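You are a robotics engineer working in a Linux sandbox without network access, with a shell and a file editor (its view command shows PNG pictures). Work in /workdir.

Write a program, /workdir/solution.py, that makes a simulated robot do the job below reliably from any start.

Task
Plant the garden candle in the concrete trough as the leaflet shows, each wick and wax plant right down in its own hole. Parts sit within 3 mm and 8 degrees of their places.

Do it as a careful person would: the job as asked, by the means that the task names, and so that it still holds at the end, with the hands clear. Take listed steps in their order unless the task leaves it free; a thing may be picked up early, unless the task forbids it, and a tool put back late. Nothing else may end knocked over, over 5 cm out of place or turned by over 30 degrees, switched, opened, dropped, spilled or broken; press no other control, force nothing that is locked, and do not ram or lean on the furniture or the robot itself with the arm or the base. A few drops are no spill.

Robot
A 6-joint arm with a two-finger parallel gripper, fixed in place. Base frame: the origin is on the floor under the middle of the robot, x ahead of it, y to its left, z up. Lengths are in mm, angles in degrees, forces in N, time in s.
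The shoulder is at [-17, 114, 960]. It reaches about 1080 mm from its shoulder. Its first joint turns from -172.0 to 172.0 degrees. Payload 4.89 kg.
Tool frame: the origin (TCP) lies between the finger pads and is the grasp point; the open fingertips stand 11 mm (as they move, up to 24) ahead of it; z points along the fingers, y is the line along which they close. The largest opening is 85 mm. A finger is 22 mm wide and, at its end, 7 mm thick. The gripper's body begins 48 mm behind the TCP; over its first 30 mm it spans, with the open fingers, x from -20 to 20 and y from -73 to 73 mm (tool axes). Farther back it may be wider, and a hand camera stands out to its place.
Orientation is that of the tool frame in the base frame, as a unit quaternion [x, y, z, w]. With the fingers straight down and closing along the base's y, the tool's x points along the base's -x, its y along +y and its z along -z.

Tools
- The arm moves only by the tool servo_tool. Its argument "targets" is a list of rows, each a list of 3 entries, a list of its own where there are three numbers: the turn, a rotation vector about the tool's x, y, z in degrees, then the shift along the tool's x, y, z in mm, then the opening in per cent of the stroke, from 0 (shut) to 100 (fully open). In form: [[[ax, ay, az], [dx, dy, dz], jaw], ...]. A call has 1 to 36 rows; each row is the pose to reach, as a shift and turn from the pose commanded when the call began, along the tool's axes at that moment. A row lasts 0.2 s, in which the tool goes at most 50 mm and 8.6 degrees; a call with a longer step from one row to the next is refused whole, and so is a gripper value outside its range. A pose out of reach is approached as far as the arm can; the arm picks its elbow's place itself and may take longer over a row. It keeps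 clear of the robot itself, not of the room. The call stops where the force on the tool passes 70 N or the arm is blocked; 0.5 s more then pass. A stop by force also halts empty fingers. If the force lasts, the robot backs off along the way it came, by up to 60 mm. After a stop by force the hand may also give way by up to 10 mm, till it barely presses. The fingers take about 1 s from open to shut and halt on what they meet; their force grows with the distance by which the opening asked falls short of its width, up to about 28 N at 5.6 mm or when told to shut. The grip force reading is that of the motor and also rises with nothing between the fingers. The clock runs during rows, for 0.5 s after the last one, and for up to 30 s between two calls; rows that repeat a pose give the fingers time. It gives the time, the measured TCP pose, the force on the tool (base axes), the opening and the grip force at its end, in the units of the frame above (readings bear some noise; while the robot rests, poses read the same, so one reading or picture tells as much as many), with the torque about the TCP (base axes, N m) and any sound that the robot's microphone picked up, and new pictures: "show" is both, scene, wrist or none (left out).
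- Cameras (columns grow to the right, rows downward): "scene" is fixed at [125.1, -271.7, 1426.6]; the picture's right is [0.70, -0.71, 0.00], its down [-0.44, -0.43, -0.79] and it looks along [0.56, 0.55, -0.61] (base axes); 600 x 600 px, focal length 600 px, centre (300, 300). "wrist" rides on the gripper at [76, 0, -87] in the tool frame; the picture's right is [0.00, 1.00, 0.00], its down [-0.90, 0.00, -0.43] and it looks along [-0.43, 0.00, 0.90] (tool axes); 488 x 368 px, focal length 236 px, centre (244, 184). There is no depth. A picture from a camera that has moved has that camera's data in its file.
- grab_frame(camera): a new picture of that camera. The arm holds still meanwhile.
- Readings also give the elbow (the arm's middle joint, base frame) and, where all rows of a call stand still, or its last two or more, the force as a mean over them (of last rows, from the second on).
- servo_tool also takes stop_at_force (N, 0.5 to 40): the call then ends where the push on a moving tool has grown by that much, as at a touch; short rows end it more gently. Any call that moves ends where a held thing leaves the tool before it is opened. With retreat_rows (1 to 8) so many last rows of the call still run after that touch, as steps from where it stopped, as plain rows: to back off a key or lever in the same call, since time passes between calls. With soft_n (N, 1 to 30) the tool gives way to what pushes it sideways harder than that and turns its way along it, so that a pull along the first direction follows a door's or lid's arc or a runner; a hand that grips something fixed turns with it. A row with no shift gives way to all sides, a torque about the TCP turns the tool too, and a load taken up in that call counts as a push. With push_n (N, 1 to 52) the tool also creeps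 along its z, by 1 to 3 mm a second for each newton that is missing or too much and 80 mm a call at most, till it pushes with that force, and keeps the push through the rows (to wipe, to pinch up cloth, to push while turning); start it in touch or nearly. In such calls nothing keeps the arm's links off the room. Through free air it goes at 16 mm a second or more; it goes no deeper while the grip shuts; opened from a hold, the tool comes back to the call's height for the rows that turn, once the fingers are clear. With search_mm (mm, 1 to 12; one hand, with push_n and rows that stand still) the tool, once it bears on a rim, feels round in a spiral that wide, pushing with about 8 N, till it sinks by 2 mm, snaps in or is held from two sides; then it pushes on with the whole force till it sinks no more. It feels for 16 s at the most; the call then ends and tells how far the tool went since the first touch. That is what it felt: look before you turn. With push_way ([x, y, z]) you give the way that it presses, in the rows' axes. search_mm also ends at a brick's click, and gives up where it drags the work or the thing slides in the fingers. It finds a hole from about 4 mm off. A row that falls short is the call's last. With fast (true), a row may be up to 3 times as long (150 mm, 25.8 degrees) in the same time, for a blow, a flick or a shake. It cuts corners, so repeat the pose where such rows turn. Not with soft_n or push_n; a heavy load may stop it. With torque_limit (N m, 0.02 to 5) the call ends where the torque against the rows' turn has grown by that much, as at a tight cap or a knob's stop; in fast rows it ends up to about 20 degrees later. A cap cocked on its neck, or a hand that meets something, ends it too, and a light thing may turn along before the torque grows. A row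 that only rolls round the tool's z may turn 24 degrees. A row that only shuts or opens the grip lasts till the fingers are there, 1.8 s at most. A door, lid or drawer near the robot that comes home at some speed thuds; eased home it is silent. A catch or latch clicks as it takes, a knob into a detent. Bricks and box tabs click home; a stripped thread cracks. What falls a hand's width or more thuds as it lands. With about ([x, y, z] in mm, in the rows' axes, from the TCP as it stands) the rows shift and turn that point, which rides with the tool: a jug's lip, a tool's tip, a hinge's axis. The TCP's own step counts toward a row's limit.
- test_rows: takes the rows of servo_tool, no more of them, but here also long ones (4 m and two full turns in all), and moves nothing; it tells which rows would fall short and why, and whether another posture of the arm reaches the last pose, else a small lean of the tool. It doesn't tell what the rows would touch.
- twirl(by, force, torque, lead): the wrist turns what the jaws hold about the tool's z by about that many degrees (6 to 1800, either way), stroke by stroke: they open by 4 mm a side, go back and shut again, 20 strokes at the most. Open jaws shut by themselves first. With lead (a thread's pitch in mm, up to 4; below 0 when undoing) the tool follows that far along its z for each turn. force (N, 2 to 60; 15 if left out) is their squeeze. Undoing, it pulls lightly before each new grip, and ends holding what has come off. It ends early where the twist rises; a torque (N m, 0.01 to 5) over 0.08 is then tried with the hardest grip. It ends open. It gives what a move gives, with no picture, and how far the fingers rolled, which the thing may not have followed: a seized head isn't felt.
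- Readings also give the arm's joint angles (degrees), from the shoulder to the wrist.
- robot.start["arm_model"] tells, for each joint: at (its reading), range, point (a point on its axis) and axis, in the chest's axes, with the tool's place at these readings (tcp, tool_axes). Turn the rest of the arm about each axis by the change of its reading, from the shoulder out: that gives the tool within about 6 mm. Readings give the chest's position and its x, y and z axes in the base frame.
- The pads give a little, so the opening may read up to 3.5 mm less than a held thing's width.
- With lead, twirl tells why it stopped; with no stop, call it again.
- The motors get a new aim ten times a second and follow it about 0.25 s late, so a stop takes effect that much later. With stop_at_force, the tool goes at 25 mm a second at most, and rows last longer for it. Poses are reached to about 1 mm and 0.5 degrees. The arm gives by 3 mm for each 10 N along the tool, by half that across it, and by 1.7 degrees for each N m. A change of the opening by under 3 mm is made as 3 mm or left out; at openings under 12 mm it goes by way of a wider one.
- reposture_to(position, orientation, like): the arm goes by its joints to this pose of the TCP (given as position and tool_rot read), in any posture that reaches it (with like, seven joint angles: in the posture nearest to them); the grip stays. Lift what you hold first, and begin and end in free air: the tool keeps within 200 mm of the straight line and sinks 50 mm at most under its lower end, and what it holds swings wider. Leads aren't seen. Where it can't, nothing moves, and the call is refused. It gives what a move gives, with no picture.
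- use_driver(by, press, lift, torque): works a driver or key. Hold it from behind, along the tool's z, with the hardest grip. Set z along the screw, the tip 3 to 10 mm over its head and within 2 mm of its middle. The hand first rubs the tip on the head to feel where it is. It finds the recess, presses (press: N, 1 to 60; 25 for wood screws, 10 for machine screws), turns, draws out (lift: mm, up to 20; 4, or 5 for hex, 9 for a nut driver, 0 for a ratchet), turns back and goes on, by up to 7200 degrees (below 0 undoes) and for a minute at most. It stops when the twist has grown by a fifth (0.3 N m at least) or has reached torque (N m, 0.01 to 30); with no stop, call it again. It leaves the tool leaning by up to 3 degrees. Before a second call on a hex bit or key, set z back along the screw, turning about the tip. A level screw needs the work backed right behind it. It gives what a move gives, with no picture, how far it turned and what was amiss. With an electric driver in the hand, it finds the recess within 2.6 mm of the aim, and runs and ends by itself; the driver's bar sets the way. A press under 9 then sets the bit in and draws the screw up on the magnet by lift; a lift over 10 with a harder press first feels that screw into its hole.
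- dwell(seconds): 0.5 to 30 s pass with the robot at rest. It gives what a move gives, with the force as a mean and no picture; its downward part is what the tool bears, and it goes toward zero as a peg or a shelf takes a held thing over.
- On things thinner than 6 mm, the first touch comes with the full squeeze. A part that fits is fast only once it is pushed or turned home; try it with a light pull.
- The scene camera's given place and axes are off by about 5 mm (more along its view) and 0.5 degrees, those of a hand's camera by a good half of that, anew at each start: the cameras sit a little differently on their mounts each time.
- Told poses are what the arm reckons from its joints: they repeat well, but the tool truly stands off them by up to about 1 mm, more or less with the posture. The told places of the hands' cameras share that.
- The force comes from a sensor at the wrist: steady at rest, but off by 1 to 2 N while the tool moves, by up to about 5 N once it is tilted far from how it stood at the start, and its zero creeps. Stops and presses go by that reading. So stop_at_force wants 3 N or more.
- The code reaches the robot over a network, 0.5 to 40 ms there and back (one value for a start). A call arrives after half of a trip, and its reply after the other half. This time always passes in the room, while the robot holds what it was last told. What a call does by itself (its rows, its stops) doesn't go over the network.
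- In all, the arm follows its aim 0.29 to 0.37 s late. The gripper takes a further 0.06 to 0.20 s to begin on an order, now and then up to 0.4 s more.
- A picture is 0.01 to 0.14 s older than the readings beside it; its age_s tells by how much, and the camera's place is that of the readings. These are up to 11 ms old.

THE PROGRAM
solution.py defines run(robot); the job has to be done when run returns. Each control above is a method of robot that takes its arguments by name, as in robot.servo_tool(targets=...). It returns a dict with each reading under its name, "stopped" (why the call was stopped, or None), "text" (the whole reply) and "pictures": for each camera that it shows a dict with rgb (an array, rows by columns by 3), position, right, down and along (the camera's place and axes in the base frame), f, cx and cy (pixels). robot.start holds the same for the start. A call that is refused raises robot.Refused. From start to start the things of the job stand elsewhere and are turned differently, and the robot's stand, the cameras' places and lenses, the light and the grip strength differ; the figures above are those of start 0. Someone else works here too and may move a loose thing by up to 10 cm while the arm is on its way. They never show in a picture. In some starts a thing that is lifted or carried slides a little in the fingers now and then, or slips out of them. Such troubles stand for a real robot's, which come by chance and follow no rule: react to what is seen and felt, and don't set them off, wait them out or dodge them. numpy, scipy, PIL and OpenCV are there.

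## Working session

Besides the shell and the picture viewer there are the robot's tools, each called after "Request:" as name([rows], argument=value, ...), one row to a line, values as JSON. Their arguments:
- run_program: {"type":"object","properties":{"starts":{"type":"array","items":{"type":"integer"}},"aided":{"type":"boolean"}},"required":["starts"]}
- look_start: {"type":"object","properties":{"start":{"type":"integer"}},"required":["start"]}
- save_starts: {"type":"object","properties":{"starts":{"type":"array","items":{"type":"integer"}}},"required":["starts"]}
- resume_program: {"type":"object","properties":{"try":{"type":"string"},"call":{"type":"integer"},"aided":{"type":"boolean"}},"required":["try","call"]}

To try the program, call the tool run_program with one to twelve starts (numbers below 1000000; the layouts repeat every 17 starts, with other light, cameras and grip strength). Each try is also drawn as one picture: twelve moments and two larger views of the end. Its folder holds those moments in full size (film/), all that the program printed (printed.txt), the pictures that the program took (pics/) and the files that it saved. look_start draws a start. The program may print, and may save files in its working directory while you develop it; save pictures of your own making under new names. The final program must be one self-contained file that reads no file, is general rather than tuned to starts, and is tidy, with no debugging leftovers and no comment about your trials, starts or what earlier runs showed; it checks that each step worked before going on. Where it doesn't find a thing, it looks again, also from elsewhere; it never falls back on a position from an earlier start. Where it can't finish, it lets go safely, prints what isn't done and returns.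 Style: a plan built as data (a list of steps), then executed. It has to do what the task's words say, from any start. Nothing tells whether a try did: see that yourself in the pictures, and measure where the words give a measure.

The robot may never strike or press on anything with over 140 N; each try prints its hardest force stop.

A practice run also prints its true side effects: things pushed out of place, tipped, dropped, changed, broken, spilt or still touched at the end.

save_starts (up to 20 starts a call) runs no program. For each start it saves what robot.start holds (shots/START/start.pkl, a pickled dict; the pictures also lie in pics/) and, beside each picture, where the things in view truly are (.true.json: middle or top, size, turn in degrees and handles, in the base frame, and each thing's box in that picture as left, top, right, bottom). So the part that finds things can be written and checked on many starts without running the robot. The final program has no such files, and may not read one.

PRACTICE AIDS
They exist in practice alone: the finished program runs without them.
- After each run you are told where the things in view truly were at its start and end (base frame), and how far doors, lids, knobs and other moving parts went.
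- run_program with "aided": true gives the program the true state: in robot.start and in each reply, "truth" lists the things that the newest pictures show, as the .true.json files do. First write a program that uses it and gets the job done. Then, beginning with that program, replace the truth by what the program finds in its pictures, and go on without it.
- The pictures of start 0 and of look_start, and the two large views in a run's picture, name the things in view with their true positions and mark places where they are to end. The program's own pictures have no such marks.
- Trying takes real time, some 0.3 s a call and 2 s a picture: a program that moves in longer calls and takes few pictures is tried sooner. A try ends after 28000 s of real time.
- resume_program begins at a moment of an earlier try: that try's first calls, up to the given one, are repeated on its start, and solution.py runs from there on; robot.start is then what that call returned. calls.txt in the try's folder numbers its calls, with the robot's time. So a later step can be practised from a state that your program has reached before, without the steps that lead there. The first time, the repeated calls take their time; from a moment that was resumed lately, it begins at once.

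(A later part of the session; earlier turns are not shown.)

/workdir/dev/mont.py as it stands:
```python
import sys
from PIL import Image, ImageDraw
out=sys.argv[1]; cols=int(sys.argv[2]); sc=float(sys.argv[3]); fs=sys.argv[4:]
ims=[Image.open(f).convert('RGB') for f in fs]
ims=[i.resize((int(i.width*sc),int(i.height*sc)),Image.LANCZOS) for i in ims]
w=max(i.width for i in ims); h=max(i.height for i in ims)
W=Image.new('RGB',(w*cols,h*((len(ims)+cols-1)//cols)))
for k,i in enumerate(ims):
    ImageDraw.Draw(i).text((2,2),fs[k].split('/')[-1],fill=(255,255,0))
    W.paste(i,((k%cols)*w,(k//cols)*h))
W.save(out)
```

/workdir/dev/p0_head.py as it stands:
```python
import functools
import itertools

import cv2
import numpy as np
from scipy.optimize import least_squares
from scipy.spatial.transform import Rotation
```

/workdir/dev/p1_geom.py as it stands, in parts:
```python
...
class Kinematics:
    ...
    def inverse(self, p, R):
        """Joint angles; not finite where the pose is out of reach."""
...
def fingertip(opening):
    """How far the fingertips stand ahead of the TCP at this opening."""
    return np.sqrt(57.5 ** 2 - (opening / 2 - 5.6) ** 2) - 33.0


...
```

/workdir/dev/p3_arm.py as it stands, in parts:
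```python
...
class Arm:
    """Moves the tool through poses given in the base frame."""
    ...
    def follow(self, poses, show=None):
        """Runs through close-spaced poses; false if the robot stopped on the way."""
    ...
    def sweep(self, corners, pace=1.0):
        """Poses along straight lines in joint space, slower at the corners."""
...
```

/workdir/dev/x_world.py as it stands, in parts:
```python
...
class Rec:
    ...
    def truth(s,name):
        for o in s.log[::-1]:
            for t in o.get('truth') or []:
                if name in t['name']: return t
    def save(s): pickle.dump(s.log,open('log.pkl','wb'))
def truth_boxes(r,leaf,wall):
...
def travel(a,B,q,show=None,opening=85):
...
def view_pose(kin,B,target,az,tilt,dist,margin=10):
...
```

```bash
cd /workdir; d=$(ls -d runs/*_start5|tail -1); grep . $d/printed.txt | sed "s/'name': '[a-z ]*', //; s/'size': [^]]*], //; s/, 'foot_top_z.*}//" | awk '/probe/{ if(prev ~ /tip over/) print prev, $7, $(NF-1),$NF, "F",$9,$10,$11; prev=$0; next} {prev=$0} !/tip over/{print}' | cut -c1-330
```

```text
#1  1.7 [519.7, 200.5, 1039.9] F [-0.3, -0.1, 0.0] w 85.2 0.1  
#2 purple pick 3.6 [519.0, 200.2, 899.7] F [0.1, 0.0, 0.3] w 52.5 0.1  
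#3 purple pick 4.9 [533.1, 183.8, 841.1] F [0.0, -0.4, 0.6] w 52.5 0.0  
#4 purple pick 6.2 [533.0, 183.9, 780.3] F [0.0, -0.6, 0.1] w 52.5 0.1  
#5 purple pick 7.2 [532.9, 183.9, 780.2] F [0.2, -0.7, 0.0] w 52.5 0.2  
#6 purple pick 9.3 [533.0, 184.4, 780.3] F [-0.3, -0.1, 0.4] w 36.8 42.9  ['mean force: [-0.31, -0.03, 0.34]']
#7 purple pick 11.1 [532.9, 184.5, 889.9] F [-0.8, 0.1, -0.5] w 36.8 42.3  
{'centre': [533.0, 184.0, 869.0], 'yaw': -35.0, 'tilt': 1
#8 purple over 13.6 [722.6, 291.6, 890.8] F [0.2, 0.1, 0.0] w 36.8 42.8  
#9 purple over 14.9 [723.1, 290.6, 827.5] F [-0.4, 0.6, -0.1] w 36.8 42.9  
#10 purple over 15.8 [723.1, 291.6, 827.5] F [0.0, 0.1, 0.1] w 36.8 42.9  
{'centre': [723.0, 291.0, 807.0], 'yaw': -35.0, 'tilt': 2 [723.00133793 291.41180747   0.        ] 823.4168132139163
#11 purple down 18.9 [723.3, 291.6, 808.4] F [0.3, 0.1, 0.2] w 36.8 42.6 stopped in row 12: the force on the tool changed by as much as was asked; the commanded pose now lies on the row's line, as far along as the tool got ["stopped in row 12: the force on the tool changed by as much as was asked; the commanded pose now lies on 
{'centre': [723.0, 291.0, 788.0], 'yaw': -34.0, 'tilt': 1
#12 purple push 21.2 [723.5, 291.5, 808.2] F [-3.3, -1.0, 14.4] w 36.8 42.7  ['mean force: [-3.16, -1.07, 13.48]']
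{'centre': [723.0, 291.0, 788.0], 'yaw': -34.0, 'tilt': 1
#13 purple push 23.2 [723.5, 291.5, 808.3] F [0.2, 0.5, 0.1] w 46.5 0.1  ['mean force: [0.07, 0.31, -0.07]']
{'centre': [723.0, 291.0, 787.0], 'yaw': -34.0, 'tilt': 0
tip over wax 4.5 804.9] 0.18, 2.61]'] F [0.1, 0.3, 3.6]
tip over wax 7 812.7] -1.39, 0.44]'] F [0.5, -2.3, 0.7]
tip over wax 10 816.2] -0.67, 0.09]'] F [0.2, -1.0, 0.0]
tip over wax 13 822.2] -0.17, 4.91]'] F [-1.0, -0.4, 7.5]
tip over wax 16 821.5] 0.54, 4.1]'] F [-1.7, 1.2, 7.0]
tip over wax 19 832.0] 4.28, 14.46]'] F [-3.3, 14.5, 25.9]
tip over wax 22 817.7] 8.59, 3.04]'] F [-2.5, 10.7, 4.0]
tip over wax 25 834.2] 7.03, 7.82]'] F [-1.8, 10.5, 13.1]
{'centre': [723.0, 290.0, 787.0], 'yaw': -34.0, 'tilt': 0
#40 purple top 64.7 [724.4, 287.7, 831.5] F [-0.1, 0.0, 0.7] w 0.0 32.4 stopped in row 19: the force on the tool changed by as much as was asked; the commanded pose now lies on the row's line, as far along as the tool got ["stopped in row 19: the force on the tool changed by as much as was asked; the commanded pose now lies on t
top 807.2733453712345
#41 purple top 65.8 [724.2, 287.6, 861.5] F [-0.2, 0.5, -0.4] w 0.0 32.7  
#42 pink pick 66.9 [724.1, 287.8, 899.8] F [0.4, 0.4, -0.4] w 48.5 0.2  
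#43 pink pick 71.0 [515.3, -75.5, 840.3] F [0.0, 0.2, -0.4] w 48.5 0.0  
#44 pink pick 72.3 [515.3, -75.3, 781.2] F [0.0, 0.2, 0.3] w 48.5 0.0  
#45 pink pick 73.2 [515.2, -75.3, 781.2] F [-0.2, 0.1, 0.2] w 48.5 0.1  
#46 pink pick 74.7 [515.2, -75.3, 781.3] F [-0.4, 0.3, 0.3] w 33.5 42.8  ['mean force: [-0.38, 0.17, 0.39]']
#47 pink pick 76.5 [515.2, -74.6, 890.8] F [-0.3, 0.4, -0.3] w 33.5 42.8  
{'centre': [516.0, -74.0, 869.0], 'yaw': 35.0, 'tilt': 0
#48 pink over 80.0 [745.7, 185.5, 889.9] F [0.1, 0.0, -0.3] w 33.5 42.5  
#49 pink over 81.3 [745.7, 185.7, 828.0] F [0.4, 0.4, -0.1] w 33.5 43.1  
#50 pink over 82.2 [745.8, 185.7, 828.1] F [0.2, -0.1, -0.2] w 33.5 42.8  
{'centre': [746.0, 186.0, 806.0], 'yaw': 35.0, 'tilt': 0 [745.60540006 185.69674468   0.        ] 823.8585840844144
#51 pink down 84.0 [745.5, 186.0, 821.0] F [-0.1, -0.1, 1.2] w 33.5 43.0 stopped in row 7: the force on the tool changed by as much as was asked; the commanded pose now lies on the row's line, as far along as the tool got ["stopped in row 7: the force on the tool changed by as much as was asked; the commanded pose now lies on th
{'centre': [746.0, 186.0, 799.0], 'yaw': 35.0, 'tilt': 0
#52 pink search 87.5 [744.5, 185.5, 809.6] F [0.6, -0.5, 1.6] w 33.5 42.5 stopped in row 3: it sank and bears again, or is held from two sides; the commanded pose is now the measured one ['mean force: [-1.79, -0.63, 6.04]', 'the tool went since the first touch: [-1.0, -0.2, -11.3]', 'stopped in row 3: it sank and bears again, or
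{'centre': [745.0, 186.0, 788.0], 'yaw': 35.0, 'tilt': 0
#53 pink push 89.8 [744.6, 185.4, 809.5] F [-3.7, -0.6, 15.4] w 33.5 42.7  ['mean force: [-3.02, -0.82, 13.5]']
{'centre': [745.0, 186.0, 787.0], 'yaw': 35.0, 'tilt': 0
#54 pink push 91.7 [744.5, 185.5, 809.6] F [0.4, -0.1, 0.7] w 42.0 0.0  ['mean force: [0.34, -0.07, 0.67]']
{'centre': [745.0, 186.0, 787.0], 'yaw': 35.0, 'tilt': 0
tip over wax 2 805.0] 0.17, 6.93]'] F [-1.7, 0.1, 7.5]
tip over wax 7 810.2] -0.04, -0.1]'] F [-0.1, 0.2, 0.2]
tip over wax 10 816.7] -0.21, -0.04]'] F [0.2, -0.3, 0.1]
tip over wax 13 828.5] 0.77, 10.25]'] F [-3.3, 1.2, 20.1]
tip over wax 16 810.9] 0.02, 0.18]'] F [0.6, 0.0, 0.4]
tip over wax 19 831.4] 0.19, 8.45]'] F [-2.7, 0.6, 13.2]
tip over wax 22 831.4] 0.35, 11.28]'] F [-3.7, 0.5, 19.0]
tip over wax 25 831.3] 0.35, 11.33]'] F [-4.1, 0.7, 20.1]
{'centre': [745.0, 185.0, 787.0], 'yaw': 27.0, 'tilt': 0
#81 pink top 132.2 [744.4, 185.5, 831.3] F [0.0, 0.4, 1.1] w 0.0 32.8 stopped in row 16: the force on the tool changed by as much as was asked; the commanded pose now lies on the row's line, as far along as the tool got ["stopped in row 16: the force on the tool changed by as much as was asked; the commanded pose now lies on the
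top 807.0733453712345
#82 pink top 133.3 [745.1, 185.1, 861.5] F [0.5, 0.5, 0.0] w 0.0 32.7  
#83 round pick 134.4 [744.7, 185.1, 899.5] F [0.6, 0.0, 0.1] w 48.0 0.1  
#84 round pick 137.3 [523.7, 312.1, 846.2] F [0.5, 0.3, 0.2] w 48.0 0.0  
#85 round pick 138.6 [523.8, 313.6, 785.6] F [0.1, -0.2, 0.3] w 48.0 0.1  
#86 round pick 139.5 [523.4, 312.6, 785.5] F [0.7, 0.0, 0.3] w 48.0 0.2  
#87 round pick 141.1 [523.4, 312.6, 785.6] F [0.6, -0.1, 0.7] w 33.2 42.9  ['mean force: [0.47, -0.13, 0.49]']
#88 round pick 142.8 [524.5, 312.3, 894.8] F [-0.3, 0.1, -0.6] w 32.8 42.7  
{'centre': [525.0, 312.0, 870.0], 'yaw': 26.0, 'tilt': 0
#89 round over 145.1 [689.3, 252.0, 894.9] F [-0.1, -0.1, -0.7] w 32.8 42.4  
#90 round over 146.4 [688.8, 252.4, 833.0] F [0.4, 0.0, 0.3] w 32.8 42.7  
#91 round over 147.3 [689.7, 252.2, 831.9] F [0.3, 0.5, -0.1] w 32.8 42.6  
{'centre': [691.0, 252.0, 806.0], 'yaw': 26.0, 'tilt': 0 [689.10709946 251.99688844   0.        ] 828.3585840844144
#92 round down 148.7 [689.7, 251.6, 829.0] F [-0.6, -1.1, 0.4] w 32.8 43.4 stopped in row 4: the force on the tool changed by as much as was asked; the commanded pose now lies on the row's line, as far along as the tool got ["stopped in row 4: the force on the tool changed by as much as was asked; the commanded pose now lies on 
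{'centre': [690.0, 252.0, 804.0], 'yaw': 26.0, 'tilt': 0
#93 round search 152.9 [688.7, 250.5, 817.2] F [0.3, -0.1, 1.6] w 32.8 43.6 stopped in row 3: it sank and bears again, or is held from two sides; the commanded pose is now the measured one ['mean force: [-1.15, -1.72, 5.64]', 'the tool went since the first touch: [-0.6, -0.5, -11.0]', 'stopped in row 3: it sank and bears again, 
{'centre': [690.0, 251.0, 792.0], 'yaw': 27.0, 'tilt': 0
#94 round push 155.2 [688.7, 250.5, 817.2] F [-3.9, -0.8, 15.5] w 32.8 43.2  ['mean force: [-3.18, -0.52, 13.4]']
{'centre': [690.0, 251.0, 792.0], 'yaw': 27.0, 'tilt': 0
#95 round push 157.2 [688.7, 250.5, 817.2] F [-0.6, 0.3, 0.3] w 42.5 0.0  ['mean force: [-0.12, 0.24, 0.29]']
{'centre': [690.0, 251.0, 792.0], 'yaw': 27.0, 'tilt': 0
tip over wax 3 805.0] -0.16, 4.79]'] F [-0.7, 0.0, 5.5]
tip over wax 12 816.1] 0.08, -0.05]'] F [0.3, 0.3, -0.1]
tip over wax 18 827.0] -0.8, 3.42]'] F [-1.2, -1.1, 5.9]
tip over wax 22 828.7] 0.32, 3.31]'] F [-0.7, 0.6, 5.2]
tip over wax 26 840.2] -0.64, 9.82]'] F [-3.9, -1.6, 21.3]
tip over wax 30 828.1] -0.09, 3.42]'] F [-1.3, -0.4, 5.4]
tip over wax 33 840.3] 0.29, 3.83]'] F [-1.0, 0.3, 6.2]
{'centre': [690.0, 251.0, 792.0], 'yaw': 27.0, 'tilt': 0
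#119 round top 193.6 [690.2, 250.4, 840.5] F [0.1, 0.0, 0.5] w 0.0 32.0 stopped in row 19: the force on the tool changed by as much as was asked; the commanded pose now lies on the row's line, as far along as the tool got ["stopped in row 19: the force on the tool changed by as much as was asked; the commanded pose now lies on t
top 816.2733453712345
#120 round top 194.7 [689.8, 250.2, 870.0] F [-0.3, 0.3, -0.3] w 0.0 34.8  
#121 tall pick 195.8 [690.0, 250.4, 900.1] F [0.1, 0.0, 0.3] w 38.0 0.1  
#122 tall pick 198.6 [790.5, 28.4, 864.8] F [-0.1, 0.2, -0.4] w 38.0 0.1  
#123 tall pick 199.9 [789.5, 27.6, 804.8] F [0.2, 0.3, -0.1] w 38.0 0.0  
#124 tall pick 200.8 [790.5, 28.3, 803.7] F [0.0, 0.1, 0.0] w 38.0 0.1  
#125 tall pick 202.3 [790.5, 28.3, 803.8] F [-0.1, 0.1, 0.2] w 23.5 42.8  ['mean force: [0.1, 0.2, 0.13]']
#126 tall pick 204.0 [789.9, 28.4, 913.4] F [-0.4, -0.4, -0.1] w 23.5 43.0  
{'centre': [790.0, 28.0, 885.0], 'yaw': 53.0, 'tilt': 1
#127 tall over 206.1 [705.1, 156.5, 914.2] F [0.0, 0.3, -0.1] w 23.5 42.8  
#128 tall over 207.4 [705.7, 158.1, 850.8] F [0.2, 0.1, -0.2] w 23.5 43.4  
#129 tall over 208.3 [705.7, 158.2, 850.7] F [0.1, -0.1, -0.5] w 23.5 43.5  
{'centre': [706.0, 158.0, 823.0], 'yaw': 53.0, 'tilt': 1 [705.58824024 157.61655524   0.        ] 847.1427160712544
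#130 tall down 210.1 [705.5, 157.2, 844.6] F [0.0, 0.4, 0.6] w 23.5 43.0 stopped in row 6: the force on the tool changed by as much as was asked; the commanded pose now lies on the row's line, as far along as the tool got ["stopped in row 6: the force on the tool changed by as much as was asked; the commanded pose now lies on th
{'centre': [705.0, 157.0, 816.0], 'yaw': 53.0, 'tilt': 1
#131 tall search 214.3 [708.1, 158.6, 831.5] F [0.5, 0.1, 1.7] w 23.5 42.5 stopped in row 3: it sank and bears again, or is held from two sides; the commanded pose is now the measured one ['mean force: [-0.36, 0.34, 5.36]', 'the tool went since the first touch: [2.2, 1.2, -12.9]', 'stopped in row 3: it sank and bears again, or i
{'centre': [708.0, 159.0, 804.0], 'yaw': 53.0, 'tilt': 0
#132 tall push 216.7 [708.3, 158.5, 831.4] F [-2.3, 0.1, 13.7] w 23.2 43.0  ['mean force: [-1.92, 0.07, 12.9]']
{'centre': [708.0, 159.0, 803.0], 'yaw': 53.0, 'tilt': 0
#133 tall push 218.2 [708.3, 158.5, 831.4] F [0.2, 0.5, 0.4] w 32.0 0.0  ['mean force: [0.23, 0.47, 0.61]']
{'centre': [708.0, 159.0, 803.0], 'yaw': 53.0, 'tilt': 0
tip over wax 40 840.4] 0.45, -0.16]'] F [0.3, 0.3, -0.1]
tip over wax 46 855.7] 0.71, 3.49]'] F [-1.2, 0.7, 6.1]
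tip over wax 50 857.1] 0.24, 3.62]'] F [-0.7, -0.2, 5.2]
tip over wax 54 863.2] 0.33, 11.1]'] F [1.3, 0.0, 13.9]
{'centre': [708.0, 158.0, 803.0], 'yaw': 56.0, 'tilt': 0
#148 tall top 241.5 [707.3, 157.2, 863.3] F [-0.4, 0.1, 0.2] w 0.0 34.8 stopped in row 18: the force on the tool changed by as much as was asked; the commanded pose now lies on the row's line, as far along as the tool got ["stopped in row 18: the force on the tool changed by as much as was asked; the commanded pose now lies on t
top 839.0733453712345
#149 tall top 242.6 [707.7, 157.0, 893.8] F [0.1, 0.4, 0.0] w 0.0 33.7  
#150 wax 243.5 [707.5, 157.1, 899.4] F [0.1, 0.3, 0.1] w 0.0 35.0  
#151 wax 244.8 [736.9, 116.1, 900.1] F [0.2, 0.4, 0.4] w 0.0 34.6  
#152 wax 246.3 [736.3, 116.2, 814.8] F [0.3, 0.7, 0.2] w 0.0 34.1  
#153 wax 249.7 [736.9, 116.0, 805.4] F [0.2, 0.5, 0.6] w 0.0 33.1 stopped in row 14: the force on the tool changed by as much as was asked; the commanded pose now lies on the row's line, as far along as the tool got ["stopped in row 14: the force on the tool changed by as much as was asked; the commanded pose now lies on the row
wax 781.1733453712345
#154 wax 251.2 [737.1, 116.1, 895.4] F [-0.3, 0.0, 0.5] w 0.0 34.5  
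#155 wick 254.3 [658.4, 386.4, 889.0] F [0.2, 0.4, -0.1] w 30.0 0.2  
#156 wick 255.8 [657.6, 386.0, 799.9] F [-0.2, 0.4, 0.2] w 30.0 0.0  
#157 wick 256.7 [657.9, 386.0, 798.6] F [-0.2, 0.2, 0.2] w 30.0 0.1  
#158 wick 258.2 [658.8, 385.6, 798.5] F [0.2, 0.2, 0.3] w 7.5 43.1  ['mean force: [0.17, 0.24, 0.13]']
#159 wick 259.9 [657.3, 386.3, 899.5] F [0.1, 0.1, 0.1] w 7.5 43.1  
#160 wick 263.0 [705.0, 109.4, 900.7] F [0.1, 0.5, 0.3] w 7.5 42.9  
#161 wick 264.3 [705.4, 110.2, 841.1] F [0.5, 0.3, 0.0] w 7.5 42.4  
#162 wick 265.2 [705.4, 110.2, 841.2] F [0.1, 0.2, 0.0] w 7.5 43.0  
#163 wick 268.3 [705.9, 110.1, 822.0] F [0.5, 1.1, -0.2] w 7.5 42.6 stopped in row 13: the force on the tool changed by as much as was asked; the commanded pose now lies on the row's line, as far along as the tool got ["stopped in row 13: the force on the tool changed by as much as was asked; the commanded pose now lies on the r
837.4777348196674
#164 wick 270.6 [706.5, 109.8, 819.1] F [-0.7, 3.5, 14.8] w 7.5 42.5  ['mean force: [-0.96, 3.33, 13.09]']
#165 wick 272.8 [706.4, 109.8, 819.3] F [0.0, 0.4, 0.2] w 20.5 0.0  ['mean force: [-0.03, 0.5, 0.41]']
#166 wick 274.3 [706.1, 109.9, 892.0] F [0.1, 0.3, -0.3] w 20.5 0.0  
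[{'centre': [658.0, 444.0, 771.0], 'yaw': -90.0, 'tilt': 0]
```

```bash
cd /workdir; python3 - <<'EOF'
import pickle,numpy as np
exec(open('dev/p0_head.py').read()+open('dev/p1_geom.py').read())
L=pickle.load(open('runs/007_start5/log.pkl','rb'))
for o in L[1:]:
    if 'probe' in o['tag'] and o['finger_force']>10: print(o['tag'][:6],'tip %.1f'%(o['position'][2]-fingertip(o['width'])-781),'w',o['width'],'Fz',o['ft_force'][2],end=' | ')
EOF
python3 dev/mont.py pics/m.png 4 0.8 $(ls runs/007_start5/pics/*wrist.png | sed -n '3,6p;8,10p;13p;21,22p;30,31p;39,42p')
```

```text
purple tip 0.8 w 36.5 Fz 3.6 | purple tip 8.6 w 36.8 Fz 0.7 | purple tip 12.1 w 36.8 Fz 0.0 | purple tip 17.7 w 32.8 Fz 7.5 | purple tip 17.1 w 33.2 Fz 7.0 | purple tip 26.8 w 0.0 Fz 25.9 | purple tip 13.6 w 36.8 Fz 4.0 | purple tip 29.0 w 0.0 Fz 13.1 | purple tip 72.6 w 0.0 Fz -0.9 | pink p tip 0.6 w 33.5 Fz 7.5 | pink p tip 5.8 w 33.5 Fz 0.2 | pink p tip 12.3 w 33.5 Fz 0.1 | pink p tip 23.1 w 17.2 Fz 20.1 | pink p tip 6.4 w 32.8 Fz 0.4 | pink p tip 26.2 w 0.0 Fz 13.2 | pink p tip 26.2 w 0.0 Fz 19.0 | pink p tip 26.1 w 0.0 Fz 20.1 | pink p tip 66.3 w 0.0 Fz -0.3 | round  tip 0.5 w 32.8 Fz 5.5 | round  tip 11.6 w 32.8 Fz -0.1 | round  tip 22.2 w 28.5 Fz 5.9 | round  tip 23.7 w 26.8 Fz 5.2 | round  tip 35.0 w 0.0 Fz 21.3 | round  tip 23.2 w 27.2 Fz 5.4 | round  tip 35.1 w 0.0 Fz 6.2 | round  tip 81.9 w 0.0 Fz 0.1 | tall p tip 35.2 w 23.5 Fz -0.1 | tall p tip 50.4 w 20.0 Fz 6.1 | tall p tip 51.7 w 18.5 Fz 5.2 | tall p tip 58.0 w 0.0 Fz 13.9 | tall p tip 101.3 w 0.0 Fz -0.7 | 
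```

View /workdir/pics/m.png

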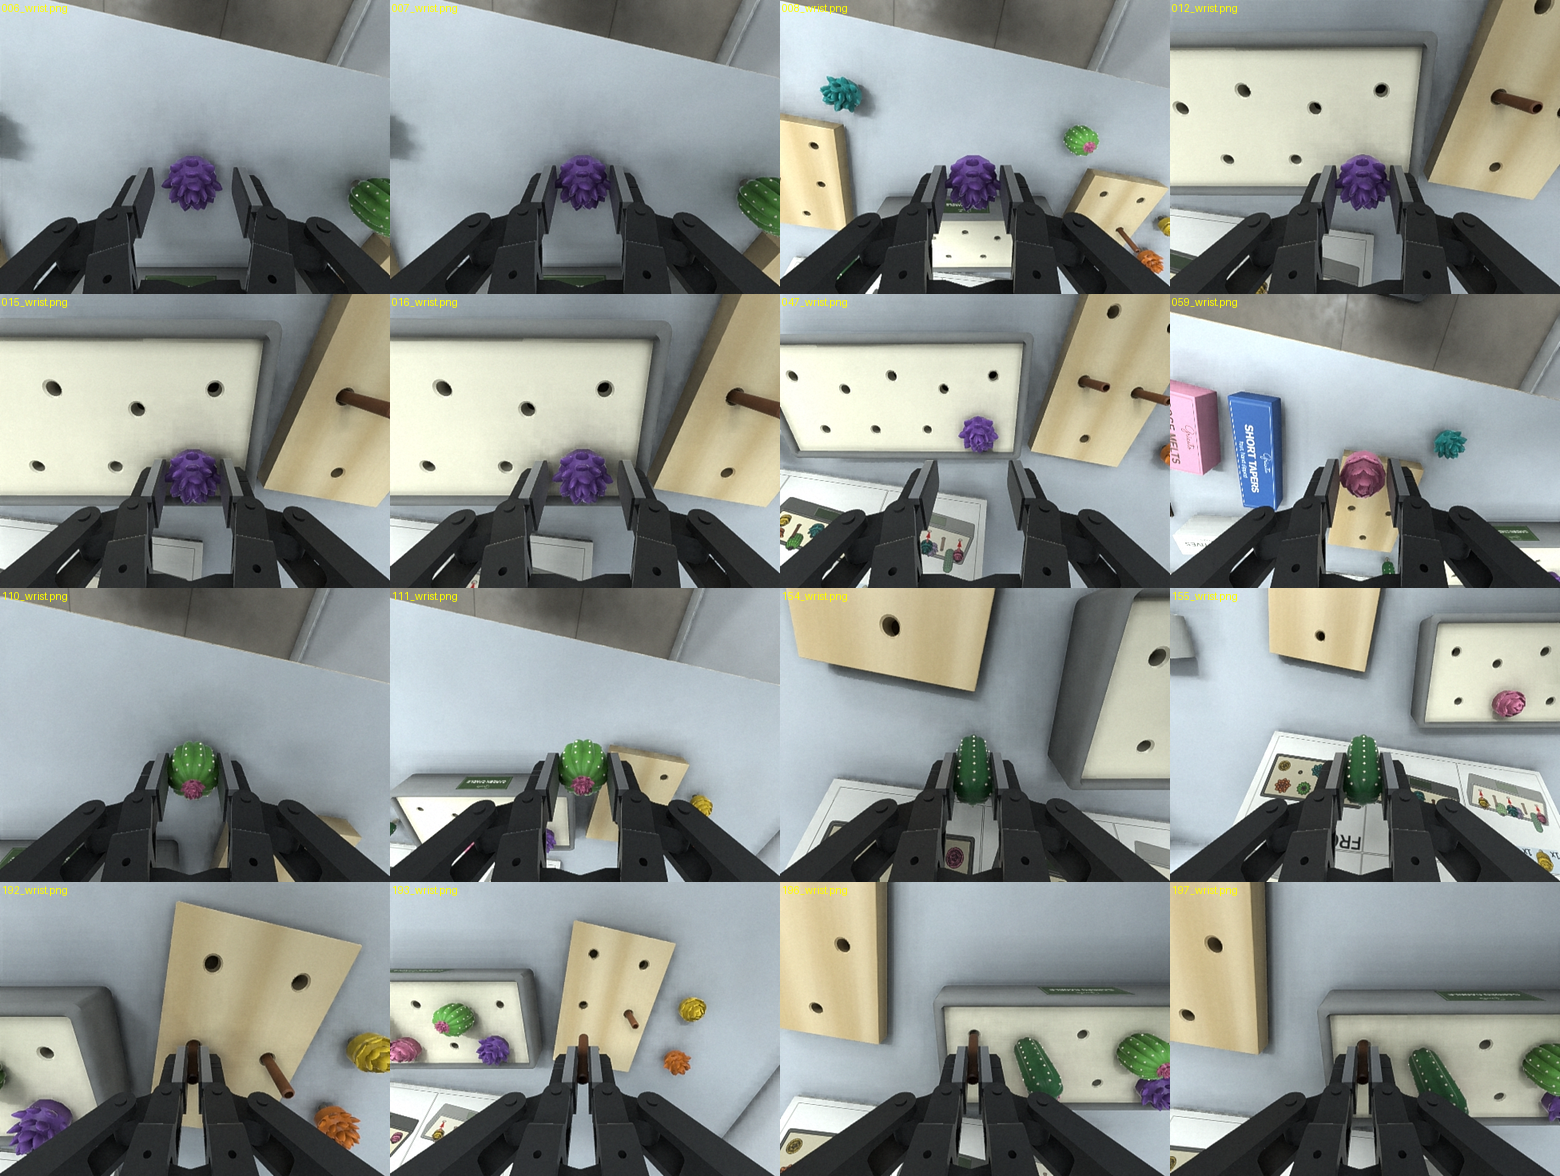

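```bash
cd /workdir
cat > dev/e5.py <<'EOF'
LEAF={0:(1065,180,-105),1:(855,376,-87),2:(886,336,-90),3:(965,346,-92),4:(924,287,-94),5:(946,120,-89),6:(986,115,-90),7:(1010,143,-78),8:(972,190,-90),9:(962,335,-87),10:(944,350,-78),11:(1005,230,-94),12:(818,292,-90),13:(1000,330,-81),14:(918,220,-97),15:(920,355,-97),16:(1006,240,-90)}
TR={0:(816,220),1:(671,257),2:(679,255),3:(753,278),4:(617,147),5:(713,207),6:(701,299),7:(769,260),8:(664,317),9:(700,236),10:(706,215),11:(772,243),12:(544,302),13:(723,309),14:(612,228),15:(605,393),16:(699,250)}
def run(robot):
    r=Rec(robot); a=Arm(r); D=np.diag([-1.,1,-1]); r.tag='survey'
    for x,y in [(470,-20),(450,260),(470,540),(680,520),(740,250),(740,-20)]:
        a.follow(a.sweep([a.q,a.kin.inverse(np.array([x,y,1040.]),D)]),'wrist')
    t=r.truth('trough'); lay=min(TR,key=lambda k:np.linalg.norm(np.subtract(TR[k],t['centre'][:2])))
    B=truth_boxes(r,LEAF[lay],750)
    r.tag='trough'
    for az,tilt,dist,q6 in [(180,25,220,0),(100,30,200,-90),(260,30,200,90)]:
        q=view_pose(a.kin,B,np.array(t['centre'])+[0,0,20],az,tilt,dist,25)
        if q is not None: travel(a,B,q[np.abs(q[:,5]-q6).argmin()],'wrist')
    for i,n in enumerate(['wick','orange','yellow','round','purple','teal','pink','tall']):
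        t=r.truth(n); r.tag=n; k=0
        if t is None or (t['tilt']==0 and i!=lay%8 and i): continue
        for az,tilt in [(180,25),(110,45),(250,45),(0,15)][:4 if t['tilt'] else 3 if i else 2]:
            for dist,da in [(160,0),(190,0),(170,.3),(200,.6)]:
                q=view_pose(a.kin,B,t['centre'],az+da*(180-az),tilt,dist,20)
                if q is not None: break
            if q is None: continue
            travel(a,B,q[(np.abs(q-a.q).sum(1)+100*(q[:,2]>150)).argmin()],'wrist')
    r.save(); print('\n'*3000)
EOF
cat dev/p0_head.py dev/p1_geom.py dev/p3_arm.py dev/x_world.py dev/e5.py > solution.py
```

```text
(no output)
```

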